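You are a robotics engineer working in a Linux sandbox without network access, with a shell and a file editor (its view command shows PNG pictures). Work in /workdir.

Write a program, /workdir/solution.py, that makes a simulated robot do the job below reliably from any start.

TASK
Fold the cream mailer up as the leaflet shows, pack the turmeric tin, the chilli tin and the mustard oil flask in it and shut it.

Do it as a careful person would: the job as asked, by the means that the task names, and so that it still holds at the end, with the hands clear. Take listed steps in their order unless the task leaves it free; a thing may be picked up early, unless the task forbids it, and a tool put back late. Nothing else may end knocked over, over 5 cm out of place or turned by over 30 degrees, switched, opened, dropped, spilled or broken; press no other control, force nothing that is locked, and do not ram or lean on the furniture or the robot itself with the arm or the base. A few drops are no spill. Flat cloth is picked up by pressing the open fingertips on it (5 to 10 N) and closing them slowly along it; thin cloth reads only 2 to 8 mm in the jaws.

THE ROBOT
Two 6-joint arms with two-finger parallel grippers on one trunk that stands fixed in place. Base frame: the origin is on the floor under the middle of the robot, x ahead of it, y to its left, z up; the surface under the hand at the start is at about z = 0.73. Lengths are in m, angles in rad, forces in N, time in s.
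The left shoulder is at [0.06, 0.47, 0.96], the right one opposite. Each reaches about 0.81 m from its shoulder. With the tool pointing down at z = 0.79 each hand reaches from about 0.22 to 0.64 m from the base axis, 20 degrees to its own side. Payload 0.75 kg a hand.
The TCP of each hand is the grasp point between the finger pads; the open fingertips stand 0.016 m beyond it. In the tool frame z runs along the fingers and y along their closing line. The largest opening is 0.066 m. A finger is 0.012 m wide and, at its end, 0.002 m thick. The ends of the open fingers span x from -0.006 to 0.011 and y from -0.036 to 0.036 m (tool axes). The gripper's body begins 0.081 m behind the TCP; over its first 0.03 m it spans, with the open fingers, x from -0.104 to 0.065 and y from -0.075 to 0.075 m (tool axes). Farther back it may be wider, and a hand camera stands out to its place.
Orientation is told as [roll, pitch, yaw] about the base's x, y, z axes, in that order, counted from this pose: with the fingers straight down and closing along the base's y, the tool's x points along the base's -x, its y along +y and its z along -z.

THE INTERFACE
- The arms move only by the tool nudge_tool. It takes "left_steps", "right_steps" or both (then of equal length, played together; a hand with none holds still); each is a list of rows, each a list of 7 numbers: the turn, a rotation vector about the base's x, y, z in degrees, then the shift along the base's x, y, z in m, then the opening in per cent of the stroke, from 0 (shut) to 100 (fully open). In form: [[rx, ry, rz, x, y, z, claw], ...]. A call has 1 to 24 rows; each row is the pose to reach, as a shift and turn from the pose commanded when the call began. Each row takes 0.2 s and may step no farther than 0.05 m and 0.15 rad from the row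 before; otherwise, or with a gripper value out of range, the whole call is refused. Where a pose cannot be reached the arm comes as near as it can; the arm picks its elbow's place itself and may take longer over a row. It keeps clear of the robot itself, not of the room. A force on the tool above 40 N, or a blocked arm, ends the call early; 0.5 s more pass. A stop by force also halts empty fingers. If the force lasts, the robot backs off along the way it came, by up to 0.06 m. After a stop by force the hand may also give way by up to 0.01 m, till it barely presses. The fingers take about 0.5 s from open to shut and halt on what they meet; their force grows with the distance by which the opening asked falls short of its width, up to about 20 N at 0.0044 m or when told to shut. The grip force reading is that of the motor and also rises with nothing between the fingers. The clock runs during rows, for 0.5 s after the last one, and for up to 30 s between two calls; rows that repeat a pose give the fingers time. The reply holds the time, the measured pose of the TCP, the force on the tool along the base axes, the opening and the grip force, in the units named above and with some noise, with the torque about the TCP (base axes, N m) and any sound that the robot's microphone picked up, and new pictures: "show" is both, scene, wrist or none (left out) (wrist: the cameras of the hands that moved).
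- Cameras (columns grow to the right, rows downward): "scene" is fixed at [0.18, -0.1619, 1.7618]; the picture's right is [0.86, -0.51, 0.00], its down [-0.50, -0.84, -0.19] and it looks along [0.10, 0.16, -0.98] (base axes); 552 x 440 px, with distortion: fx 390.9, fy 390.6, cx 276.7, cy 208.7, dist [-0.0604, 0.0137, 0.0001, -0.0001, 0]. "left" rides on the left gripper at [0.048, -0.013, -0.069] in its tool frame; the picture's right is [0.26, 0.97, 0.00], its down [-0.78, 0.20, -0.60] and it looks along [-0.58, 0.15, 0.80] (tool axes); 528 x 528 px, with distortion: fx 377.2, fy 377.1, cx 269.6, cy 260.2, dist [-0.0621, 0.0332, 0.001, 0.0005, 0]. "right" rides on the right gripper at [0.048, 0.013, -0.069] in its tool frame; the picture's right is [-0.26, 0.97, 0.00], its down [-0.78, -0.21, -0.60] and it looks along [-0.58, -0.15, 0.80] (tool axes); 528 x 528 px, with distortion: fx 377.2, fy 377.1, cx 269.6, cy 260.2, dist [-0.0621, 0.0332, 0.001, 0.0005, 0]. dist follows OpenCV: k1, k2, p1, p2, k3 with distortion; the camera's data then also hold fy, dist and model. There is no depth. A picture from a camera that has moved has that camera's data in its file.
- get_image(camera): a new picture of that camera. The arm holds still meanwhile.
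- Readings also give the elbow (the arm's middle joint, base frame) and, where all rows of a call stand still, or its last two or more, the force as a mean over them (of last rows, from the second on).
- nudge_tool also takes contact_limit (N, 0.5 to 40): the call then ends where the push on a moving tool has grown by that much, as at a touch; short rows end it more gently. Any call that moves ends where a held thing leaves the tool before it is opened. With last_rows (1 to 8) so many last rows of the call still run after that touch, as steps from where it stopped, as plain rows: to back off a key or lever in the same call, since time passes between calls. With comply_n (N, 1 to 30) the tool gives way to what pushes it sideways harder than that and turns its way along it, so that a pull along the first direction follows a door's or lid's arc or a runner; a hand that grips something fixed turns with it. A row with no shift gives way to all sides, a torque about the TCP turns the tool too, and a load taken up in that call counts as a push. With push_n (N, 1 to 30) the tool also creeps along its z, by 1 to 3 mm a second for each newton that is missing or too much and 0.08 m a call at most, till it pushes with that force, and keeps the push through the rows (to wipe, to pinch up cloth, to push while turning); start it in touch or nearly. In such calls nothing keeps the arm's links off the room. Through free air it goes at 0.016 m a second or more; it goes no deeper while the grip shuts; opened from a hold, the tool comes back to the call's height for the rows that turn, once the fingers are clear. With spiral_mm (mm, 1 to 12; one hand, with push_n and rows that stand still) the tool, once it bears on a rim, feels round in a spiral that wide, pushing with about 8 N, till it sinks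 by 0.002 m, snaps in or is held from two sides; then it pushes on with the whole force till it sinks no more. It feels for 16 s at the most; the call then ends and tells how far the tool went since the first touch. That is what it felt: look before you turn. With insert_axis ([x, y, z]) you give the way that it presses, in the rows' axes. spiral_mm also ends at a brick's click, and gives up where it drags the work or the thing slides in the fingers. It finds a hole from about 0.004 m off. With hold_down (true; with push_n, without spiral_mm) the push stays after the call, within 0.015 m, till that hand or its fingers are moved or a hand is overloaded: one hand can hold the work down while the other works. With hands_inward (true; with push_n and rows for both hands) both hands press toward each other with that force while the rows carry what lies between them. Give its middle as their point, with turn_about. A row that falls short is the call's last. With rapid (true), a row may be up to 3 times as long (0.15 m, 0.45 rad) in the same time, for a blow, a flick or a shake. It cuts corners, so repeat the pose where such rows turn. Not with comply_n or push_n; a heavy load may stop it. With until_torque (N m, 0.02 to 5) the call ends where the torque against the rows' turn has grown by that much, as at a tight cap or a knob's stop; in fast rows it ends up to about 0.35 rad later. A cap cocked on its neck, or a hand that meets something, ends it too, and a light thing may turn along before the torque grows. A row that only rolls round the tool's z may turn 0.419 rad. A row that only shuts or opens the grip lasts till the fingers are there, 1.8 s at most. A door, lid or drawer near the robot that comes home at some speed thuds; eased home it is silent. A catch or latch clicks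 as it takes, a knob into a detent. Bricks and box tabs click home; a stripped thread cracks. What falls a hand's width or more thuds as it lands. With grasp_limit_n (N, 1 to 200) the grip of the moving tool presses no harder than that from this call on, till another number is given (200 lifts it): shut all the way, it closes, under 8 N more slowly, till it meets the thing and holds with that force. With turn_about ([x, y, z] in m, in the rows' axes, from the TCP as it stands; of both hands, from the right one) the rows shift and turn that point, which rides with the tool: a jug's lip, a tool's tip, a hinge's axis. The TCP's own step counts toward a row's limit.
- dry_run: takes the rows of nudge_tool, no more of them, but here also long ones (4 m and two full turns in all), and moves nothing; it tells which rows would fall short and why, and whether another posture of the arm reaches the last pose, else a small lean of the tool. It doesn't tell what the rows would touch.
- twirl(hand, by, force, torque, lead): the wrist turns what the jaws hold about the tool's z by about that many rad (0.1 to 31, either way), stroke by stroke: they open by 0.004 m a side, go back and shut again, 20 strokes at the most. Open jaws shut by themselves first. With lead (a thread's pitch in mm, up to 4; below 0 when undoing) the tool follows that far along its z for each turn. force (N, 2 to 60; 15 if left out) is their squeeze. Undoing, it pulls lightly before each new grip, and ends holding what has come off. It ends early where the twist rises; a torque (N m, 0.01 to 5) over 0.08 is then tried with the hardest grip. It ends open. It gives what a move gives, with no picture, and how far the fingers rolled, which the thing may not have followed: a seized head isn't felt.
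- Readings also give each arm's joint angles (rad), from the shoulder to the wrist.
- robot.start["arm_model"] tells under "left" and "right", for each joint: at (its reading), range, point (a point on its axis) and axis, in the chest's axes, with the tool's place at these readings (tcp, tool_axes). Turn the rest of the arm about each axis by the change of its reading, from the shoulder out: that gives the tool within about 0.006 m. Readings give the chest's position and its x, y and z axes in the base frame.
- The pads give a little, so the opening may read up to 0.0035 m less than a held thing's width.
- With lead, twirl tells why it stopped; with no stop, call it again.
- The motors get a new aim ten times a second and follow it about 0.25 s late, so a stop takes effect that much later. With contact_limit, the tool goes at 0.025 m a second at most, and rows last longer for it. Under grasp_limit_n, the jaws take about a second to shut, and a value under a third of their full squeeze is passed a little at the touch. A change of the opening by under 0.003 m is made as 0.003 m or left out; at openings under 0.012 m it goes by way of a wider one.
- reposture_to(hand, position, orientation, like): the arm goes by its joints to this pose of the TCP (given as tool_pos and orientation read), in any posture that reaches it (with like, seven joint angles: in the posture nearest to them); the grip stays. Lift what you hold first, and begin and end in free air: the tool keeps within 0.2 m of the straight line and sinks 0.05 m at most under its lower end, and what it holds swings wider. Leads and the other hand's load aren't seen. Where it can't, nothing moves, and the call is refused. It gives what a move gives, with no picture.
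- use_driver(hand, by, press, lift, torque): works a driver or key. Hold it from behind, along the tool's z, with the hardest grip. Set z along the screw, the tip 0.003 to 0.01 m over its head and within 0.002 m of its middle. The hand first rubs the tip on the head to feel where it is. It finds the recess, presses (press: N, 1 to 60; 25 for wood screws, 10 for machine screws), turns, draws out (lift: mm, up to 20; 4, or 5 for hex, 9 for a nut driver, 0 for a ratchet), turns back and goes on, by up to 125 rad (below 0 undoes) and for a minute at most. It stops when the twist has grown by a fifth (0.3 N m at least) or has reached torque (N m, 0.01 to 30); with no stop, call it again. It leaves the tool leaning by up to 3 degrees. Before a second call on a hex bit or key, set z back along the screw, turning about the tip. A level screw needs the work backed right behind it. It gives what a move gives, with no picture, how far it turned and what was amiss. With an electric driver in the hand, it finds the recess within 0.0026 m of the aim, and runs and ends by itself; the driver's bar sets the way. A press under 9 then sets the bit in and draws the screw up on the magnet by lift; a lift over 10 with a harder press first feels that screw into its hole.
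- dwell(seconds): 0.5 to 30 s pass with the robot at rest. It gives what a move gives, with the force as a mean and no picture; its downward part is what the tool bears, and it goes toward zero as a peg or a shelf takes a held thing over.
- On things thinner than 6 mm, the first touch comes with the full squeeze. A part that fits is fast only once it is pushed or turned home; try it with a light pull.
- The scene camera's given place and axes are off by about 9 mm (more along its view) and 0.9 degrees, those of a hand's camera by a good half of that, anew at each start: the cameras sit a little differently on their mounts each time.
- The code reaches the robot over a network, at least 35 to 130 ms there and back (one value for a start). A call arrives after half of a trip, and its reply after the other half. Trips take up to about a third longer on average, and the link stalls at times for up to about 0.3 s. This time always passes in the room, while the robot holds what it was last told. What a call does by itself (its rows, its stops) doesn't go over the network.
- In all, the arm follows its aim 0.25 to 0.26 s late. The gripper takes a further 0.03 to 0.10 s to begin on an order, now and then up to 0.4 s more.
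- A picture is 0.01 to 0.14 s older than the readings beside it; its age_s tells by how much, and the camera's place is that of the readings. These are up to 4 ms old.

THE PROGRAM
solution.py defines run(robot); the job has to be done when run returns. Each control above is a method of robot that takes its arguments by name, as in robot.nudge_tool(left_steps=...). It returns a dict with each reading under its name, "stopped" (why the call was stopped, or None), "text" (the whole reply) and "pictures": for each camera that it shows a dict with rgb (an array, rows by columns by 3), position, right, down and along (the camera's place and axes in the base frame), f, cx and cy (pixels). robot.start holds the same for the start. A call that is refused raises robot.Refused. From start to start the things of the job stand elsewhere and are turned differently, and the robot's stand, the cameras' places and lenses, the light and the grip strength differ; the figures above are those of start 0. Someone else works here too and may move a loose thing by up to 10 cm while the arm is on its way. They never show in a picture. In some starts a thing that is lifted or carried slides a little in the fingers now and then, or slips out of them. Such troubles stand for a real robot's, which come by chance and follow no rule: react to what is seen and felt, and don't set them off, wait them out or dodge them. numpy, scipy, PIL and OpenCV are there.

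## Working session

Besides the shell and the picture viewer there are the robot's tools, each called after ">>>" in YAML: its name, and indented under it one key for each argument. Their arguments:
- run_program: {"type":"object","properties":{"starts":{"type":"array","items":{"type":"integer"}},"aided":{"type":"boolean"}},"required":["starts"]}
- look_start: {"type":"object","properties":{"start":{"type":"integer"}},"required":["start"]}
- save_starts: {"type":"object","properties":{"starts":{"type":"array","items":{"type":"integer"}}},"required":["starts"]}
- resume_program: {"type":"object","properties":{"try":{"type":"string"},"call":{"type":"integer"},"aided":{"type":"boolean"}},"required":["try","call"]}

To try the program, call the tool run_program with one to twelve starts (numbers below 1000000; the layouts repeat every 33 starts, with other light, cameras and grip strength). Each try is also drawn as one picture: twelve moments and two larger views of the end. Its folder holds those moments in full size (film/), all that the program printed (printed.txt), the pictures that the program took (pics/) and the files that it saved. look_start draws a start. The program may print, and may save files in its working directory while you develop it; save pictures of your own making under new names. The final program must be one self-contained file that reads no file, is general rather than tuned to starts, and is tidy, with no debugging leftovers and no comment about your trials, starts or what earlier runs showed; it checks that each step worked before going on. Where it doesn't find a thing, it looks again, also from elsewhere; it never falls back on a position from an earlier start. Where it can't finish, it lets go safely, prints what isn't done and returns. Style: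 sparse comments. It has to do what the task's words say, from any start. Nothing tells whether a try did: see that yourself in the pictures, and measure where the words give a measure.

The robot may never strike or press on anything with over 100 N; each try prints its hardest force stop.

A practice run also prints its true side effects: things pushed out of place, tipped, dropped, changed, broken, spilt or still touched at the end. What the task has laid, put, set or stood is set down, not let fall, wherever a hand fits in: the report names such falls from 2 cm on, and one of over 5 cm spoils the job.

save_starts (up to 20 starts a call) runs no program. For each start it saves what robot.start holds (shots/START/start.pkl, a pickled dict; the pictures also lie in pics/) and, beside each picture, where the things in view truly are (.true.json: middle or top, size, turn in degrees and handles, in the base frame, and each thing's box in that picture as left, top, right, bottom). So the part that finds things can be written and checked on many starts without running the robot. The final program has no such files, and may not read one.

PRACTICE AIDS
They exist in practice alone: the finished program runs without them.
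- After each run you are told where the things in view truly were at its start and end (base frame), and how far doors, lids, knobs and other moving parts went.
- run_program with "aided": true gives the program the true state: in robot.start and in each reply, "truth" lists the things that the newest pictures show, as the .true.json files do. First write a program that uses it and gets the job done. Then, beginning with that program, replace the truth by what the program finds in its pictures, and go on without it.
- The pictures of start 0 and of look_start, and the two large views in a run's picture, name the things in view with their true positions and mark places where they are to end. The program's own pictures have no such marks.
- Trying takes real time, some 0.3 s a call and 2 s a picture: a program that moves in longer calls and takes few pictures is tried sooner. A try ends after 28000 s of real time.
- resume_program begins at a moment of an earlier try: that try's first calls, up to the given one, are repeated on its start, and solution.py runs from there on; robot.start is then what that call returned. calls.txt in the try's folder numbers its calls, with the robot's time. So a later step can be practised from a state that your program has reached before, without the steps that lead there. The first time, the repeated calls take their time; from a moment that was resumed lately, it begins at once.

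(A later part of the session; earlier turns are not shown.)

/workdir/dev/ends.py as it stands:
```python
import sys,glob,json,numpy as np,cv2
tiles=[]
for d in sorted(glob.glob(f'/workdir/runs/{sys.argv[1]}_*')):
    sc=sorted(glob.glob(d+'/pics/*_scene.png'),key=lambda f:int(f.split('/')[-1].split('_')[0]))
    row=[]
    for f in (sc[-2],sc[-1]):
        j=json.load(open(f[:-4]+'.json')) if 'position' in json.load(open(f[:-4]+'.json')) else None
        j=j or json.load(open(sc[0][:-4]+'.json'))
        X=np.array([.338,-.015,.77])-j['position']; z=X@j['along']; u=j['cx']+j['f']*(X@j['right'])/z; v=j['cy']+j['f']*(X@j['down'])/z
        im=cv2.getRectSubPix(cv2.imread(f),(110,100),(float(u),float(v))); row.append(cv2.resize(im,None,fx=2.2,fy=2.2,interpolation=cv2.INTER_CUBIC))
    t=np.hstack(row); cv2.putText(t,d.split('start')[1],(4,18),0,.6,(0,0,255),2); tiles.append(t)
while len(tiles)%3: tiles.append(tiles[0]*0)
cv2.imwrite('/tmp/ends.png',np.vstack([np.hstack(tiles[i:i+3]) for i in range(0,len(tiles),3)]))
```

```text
truly, parts that move: cream mailer right back ear turns from 90 (shut) to 0 (open) degrees: 0 at the start, -0.9 to 166.4 on the way, 89.5 at the end; cream mailer right lid wing turns from 90 (shut) to 0 (open) degrees: 0 at the start, -12.1 to 165.6 on the way, 92.6 at the end; cream mailer back wall turns from 90 (shut) to 0 (open) degrees: -0 at the start, -0 to 143.9 on the way, 91.5 at the end; cream mailer right outer wall turns from 90 (shut) to 0 (open) degrees: 0 at the start, -0.1 to 90.7 on the way, 89.5 at the end; cream mailer right wall top turns from 90 (shut) to 0 (open) degrees: -0 at the start, -0 to 97.9 on the way, 97 at the end; cream mailer lid turns from 90 (shut) to 0 (open) degrees: -0 at the start, -3.6 to 90.9 on the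 way, 90.8 at the end; cream mailer right inner wall turns from 90 (shut) to 0 (open) degrees: -0 at the start, -0 to 107.5 on the way, 82.1 at the end; cream mailer right front ear turns from 90 (shut) to 0 (open) degrees: -0 at the start, -27.7 to 164.5 on the way, 89.4 at the end
set the mustard oil flask aside: the mustard oil flask is not where it was
The mailer is folded, packed and shut.

start 72632: the program ran to its end; ended at 800 s after 308 calls; force stops 0; side effects: none; picture: runs/096_start72632/film.png
truly, at the start (base frame, m): cream mailer middle [0.398, -0.02, 0.743], turned -90.0 degrees; turmeric tin middle [0.435, 0.328, 0.755], turned -13.0 degrees; cream mailer inside top [0.402, -0.02, 0.744], turned -90.0 degrees; chilli tin middle [0.57, 0.148, 0.755], turned 173.0 degrees; mustard oil flask middle [0.459, -0.332, 0.752], turned -117.0 degrees; cream mailer left inner wall middle [0.398, 0.153, 0.743], turned to -0.0 degrees (shut 90.0, open 0.0); cream mailer left wall top middle [0.398, 0.125, 0.743], turned to -0.0 degrees (shut 90.0, open 0.0); cream mailer left outer wall middle [0.398, 0.097, 0.743], turned to 0.0 degrees (shut 90.0, open 0.0); cream mailer left front ear middle [0.323, 0.091, 0.743], turned to -0.0 degrees (shut 90.0, open 0.0); cream mailer right front ear middle [0.323, -0.13, 0.743], turned to -0.0 degrees (shut 90.0, open 0.0); cream mailer left back ear middle [0.473, 0.091, 0.743], turned to 0.0 degrees (shut 90.0, open 0.0); cream mailer right outer wall middle [0.398, -0.137, 0.743], turned to 0.0 degrees (shut 90.0, open 0.0); cream mailer right wall top middle [0.398, -0.165, 0.743], turned to -0.0 degrees (shut 90.0, open 0.0); cream mailer right inner wall middle [0.398, -0.193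, 0.743], turned to -0.0 degrees (shut 90.0, open 0.0); cream mailer front wall middle [0.321, -0.02, 0.743], turned to 0.0 degrees (shut 90.0, open 0.0); cream mailer right back ear middle [0.473, -0.13, 0.743], turned to 0.0 degrees (shut 90.0, open 0.0)
truly, at the end (base frame, m): cream mailer inside top [0.339, -0.017, 0.744], turned -87.0 degrees; cream mailer right wall top middle [0.34, -0.106, 0.795], turned to 97.0 degrees (shut 90.0, open 0.0); cream mailer left wall top middle [0.33, 0.072, 0.795], turned to 96.4 degrees (shut 90.0, open 0.0); cream mailer right outer wall middle [0.34, -0.108, 0.769], turned to 89.5 degrees (shut 90.0, open 0.0); cream mailer right lid wing middle [0.338, -0.098, 0.774], turned to 93.5 degrees (shut 90.0, open 0.0); cream mailer right inner wall middle [0.339, -0.103, 0.769], turned to 82.2 degrees (shut 90.0, open 0.0); cream mailer left outer wall middle [0.33, 0.074, 0.769], turned to 89.5 degrees (shut 90.0, open 0.0); cream mailer left lid wing middle [0.33, 0.065, 0.774], turned to 92.2 degrees (shut 90.0, open 0.0); cream mailer left inner wall middle [0.331, 0.069, 0.769], turned to 82.8 degrees (shut 90.0, open 0.0); cream mailer lid middle [0.335, -0.017, 0.793], turned to 90.9 degrees (shut 90.0, open 0.0); cream mailer front wall middle [0.284, -0.02, 0.769], turned to 89.0 degrees (shut 90.0, open 0.0); cream mailer tuck flap middle [0.286, -0.019, 0.768], turned to 88.7 degrees (shut 90.0, open 0.0); cream mailer back wall middle [0.385, -0.014, 0.769], turned to 91.5 degrees (shut 90.0, open 0.0); blue styling board middle [0.463, -0.02, 0.736], turned -90.0 degrees
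truly, parts that move: cream mailer left inner wall turns from 90 (shut) to 0 (open) degrees: -0 at the start, -0 to 106.8 on the way, 82.8 at the end; cream mailer left wall top turns from 90 (shut) to 0 (open) degrees: -0 at the start, -1.5 to 103.2 on the way, 96.4 at the end; cream mailer left outer wall turns from 90 (shut) to 0 (open) degrees: 0 at the start, -1.5 to 90.5 on the way, 89.5 at the end; cream mailer left front ear turns from 90 (shut) to 0 (open) degrees: -0 at the start, -27.5 to 160.8 on the way, 89.4 at the end; cream mailer right front ear turns from 90 (shut) to 0 (open) degrees: -0 at the start, -27.5 to 164.1 on the way, 89.4 at the end; cream mailer left back ear turns from 90 (shut) to 0 (open) degrees: 0 at the start, -8.2 to 172 on the way, 89.4 at the end; cream mailer right outer wall turns from 90 (shut) to 0 (open) degrees: 0 at the start, 0 to 90.6 on the way, 89.5 at the end; cream mailer right wall top turns from 90 (shut) to 0 (open) degrees: -0 at the start, -0 to 97.8 on the way, 97 at the end
The mailer is folded, packed and shut.
```

```bash
cd /workdir && python3 dev/ends.py 096 && cmp solution.py runs/096_start72632/solution.py && echo same && cp solution.py dev/good_096.py; python3 dev/unused.py; grep -n "#" solution.py | grep -v "# ------" ; grep -nE "open\(|imwrite|pickle|truth|\.save" solution.py; grep -h . runs/096_*/printed.txt | sort | uniq -c
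```

```text
same
lines 1738 longest 141
1483:        # On a tray that is turned toward the arm, a flatter hand keeps the forearm off its stop.
1611:            # Behind the tray, the lid is in the hand's way.
1653:        # Where the leaflet leaves the flat blank too little room, it is turned so that a hand gets at its front edge.
     12 The mailer is folded, packed and shut.
      1 pack the mustard oil flask: the mustard oil flask is not where it was
      1 set the mustard oil flask aside: the mustard oil flask is not where it was
```

View /tmp/ends.png

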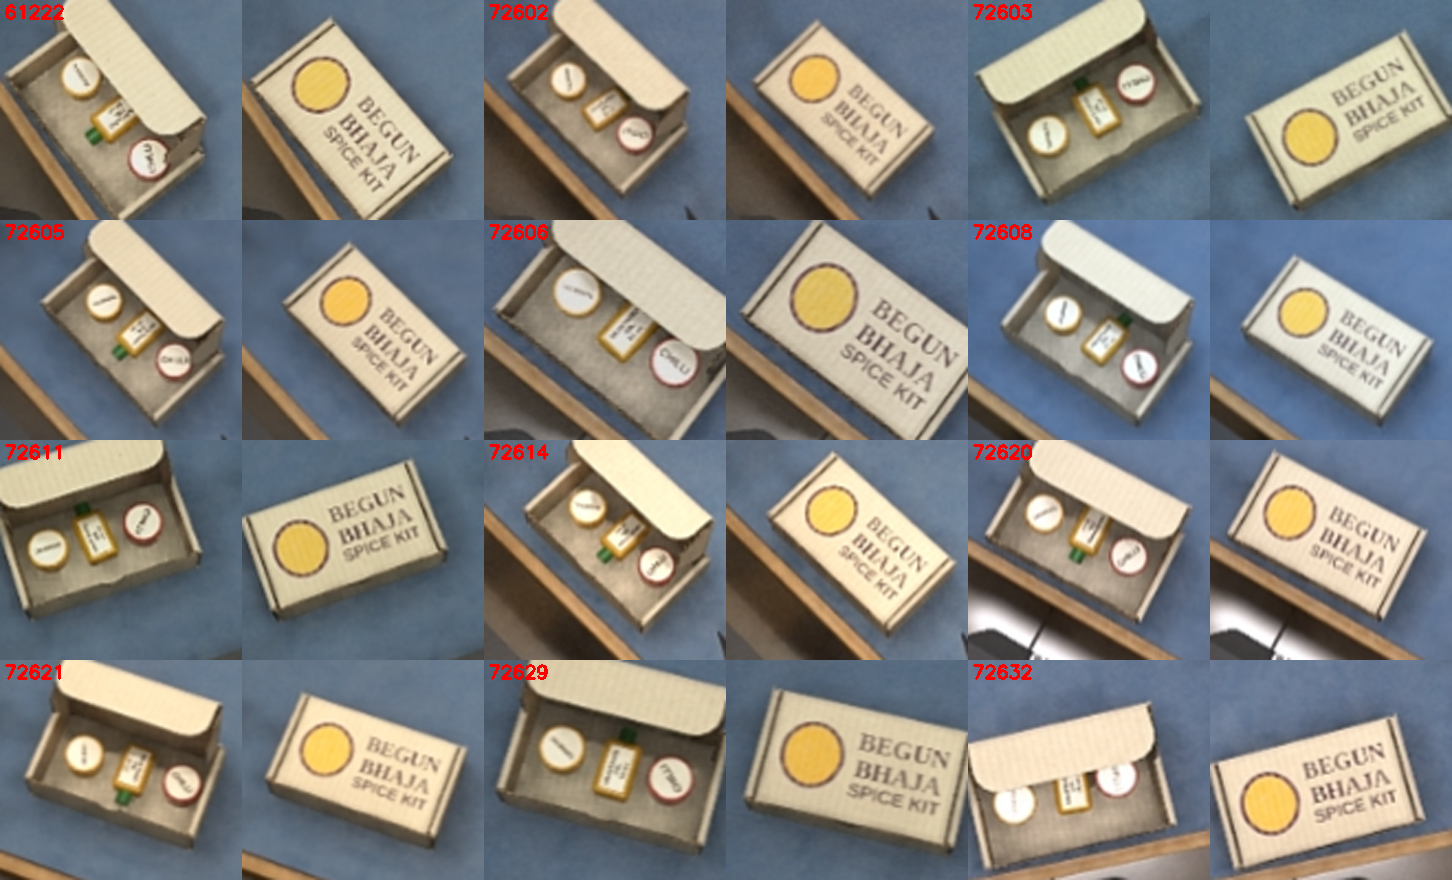

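>>> save_starts:
  starts: [72606,72629]

```text
shots/72606: start.pkl, pics/000_scene.true.json, pics/000_right.true.json, pics/000_left.true.json
shots/72629: start.pkl, pics/000_scene.true.json, pics/000_right.true.json, pics/000_left.true.json
```

```bash
cd /workdir && python3 /tmp/itemtrack.py 096_start72606 096_start72629; cmp solution.py dev/good_096.py && python3 -m py_compile solution.py && echo ok
```

```text
/workdir/runs/096_start72606 c@003_scene:[592,255] m@003_scene:[444,-300] t@018_left:[485,234] t@271_left:[330,30] c@291_left:[328,-71] m@299_right:[378,-295] m@324_left:[328,-20]
/workdir/runs/096_start72629 c@003_scene:[424,245] m@003_scene:[427,-294] t@018_left:[286,175] m@063_right:[344,-331] t@275_left:[340,30] c@294_left:[340,-72] m@314_left:[341,-22]
ok
```

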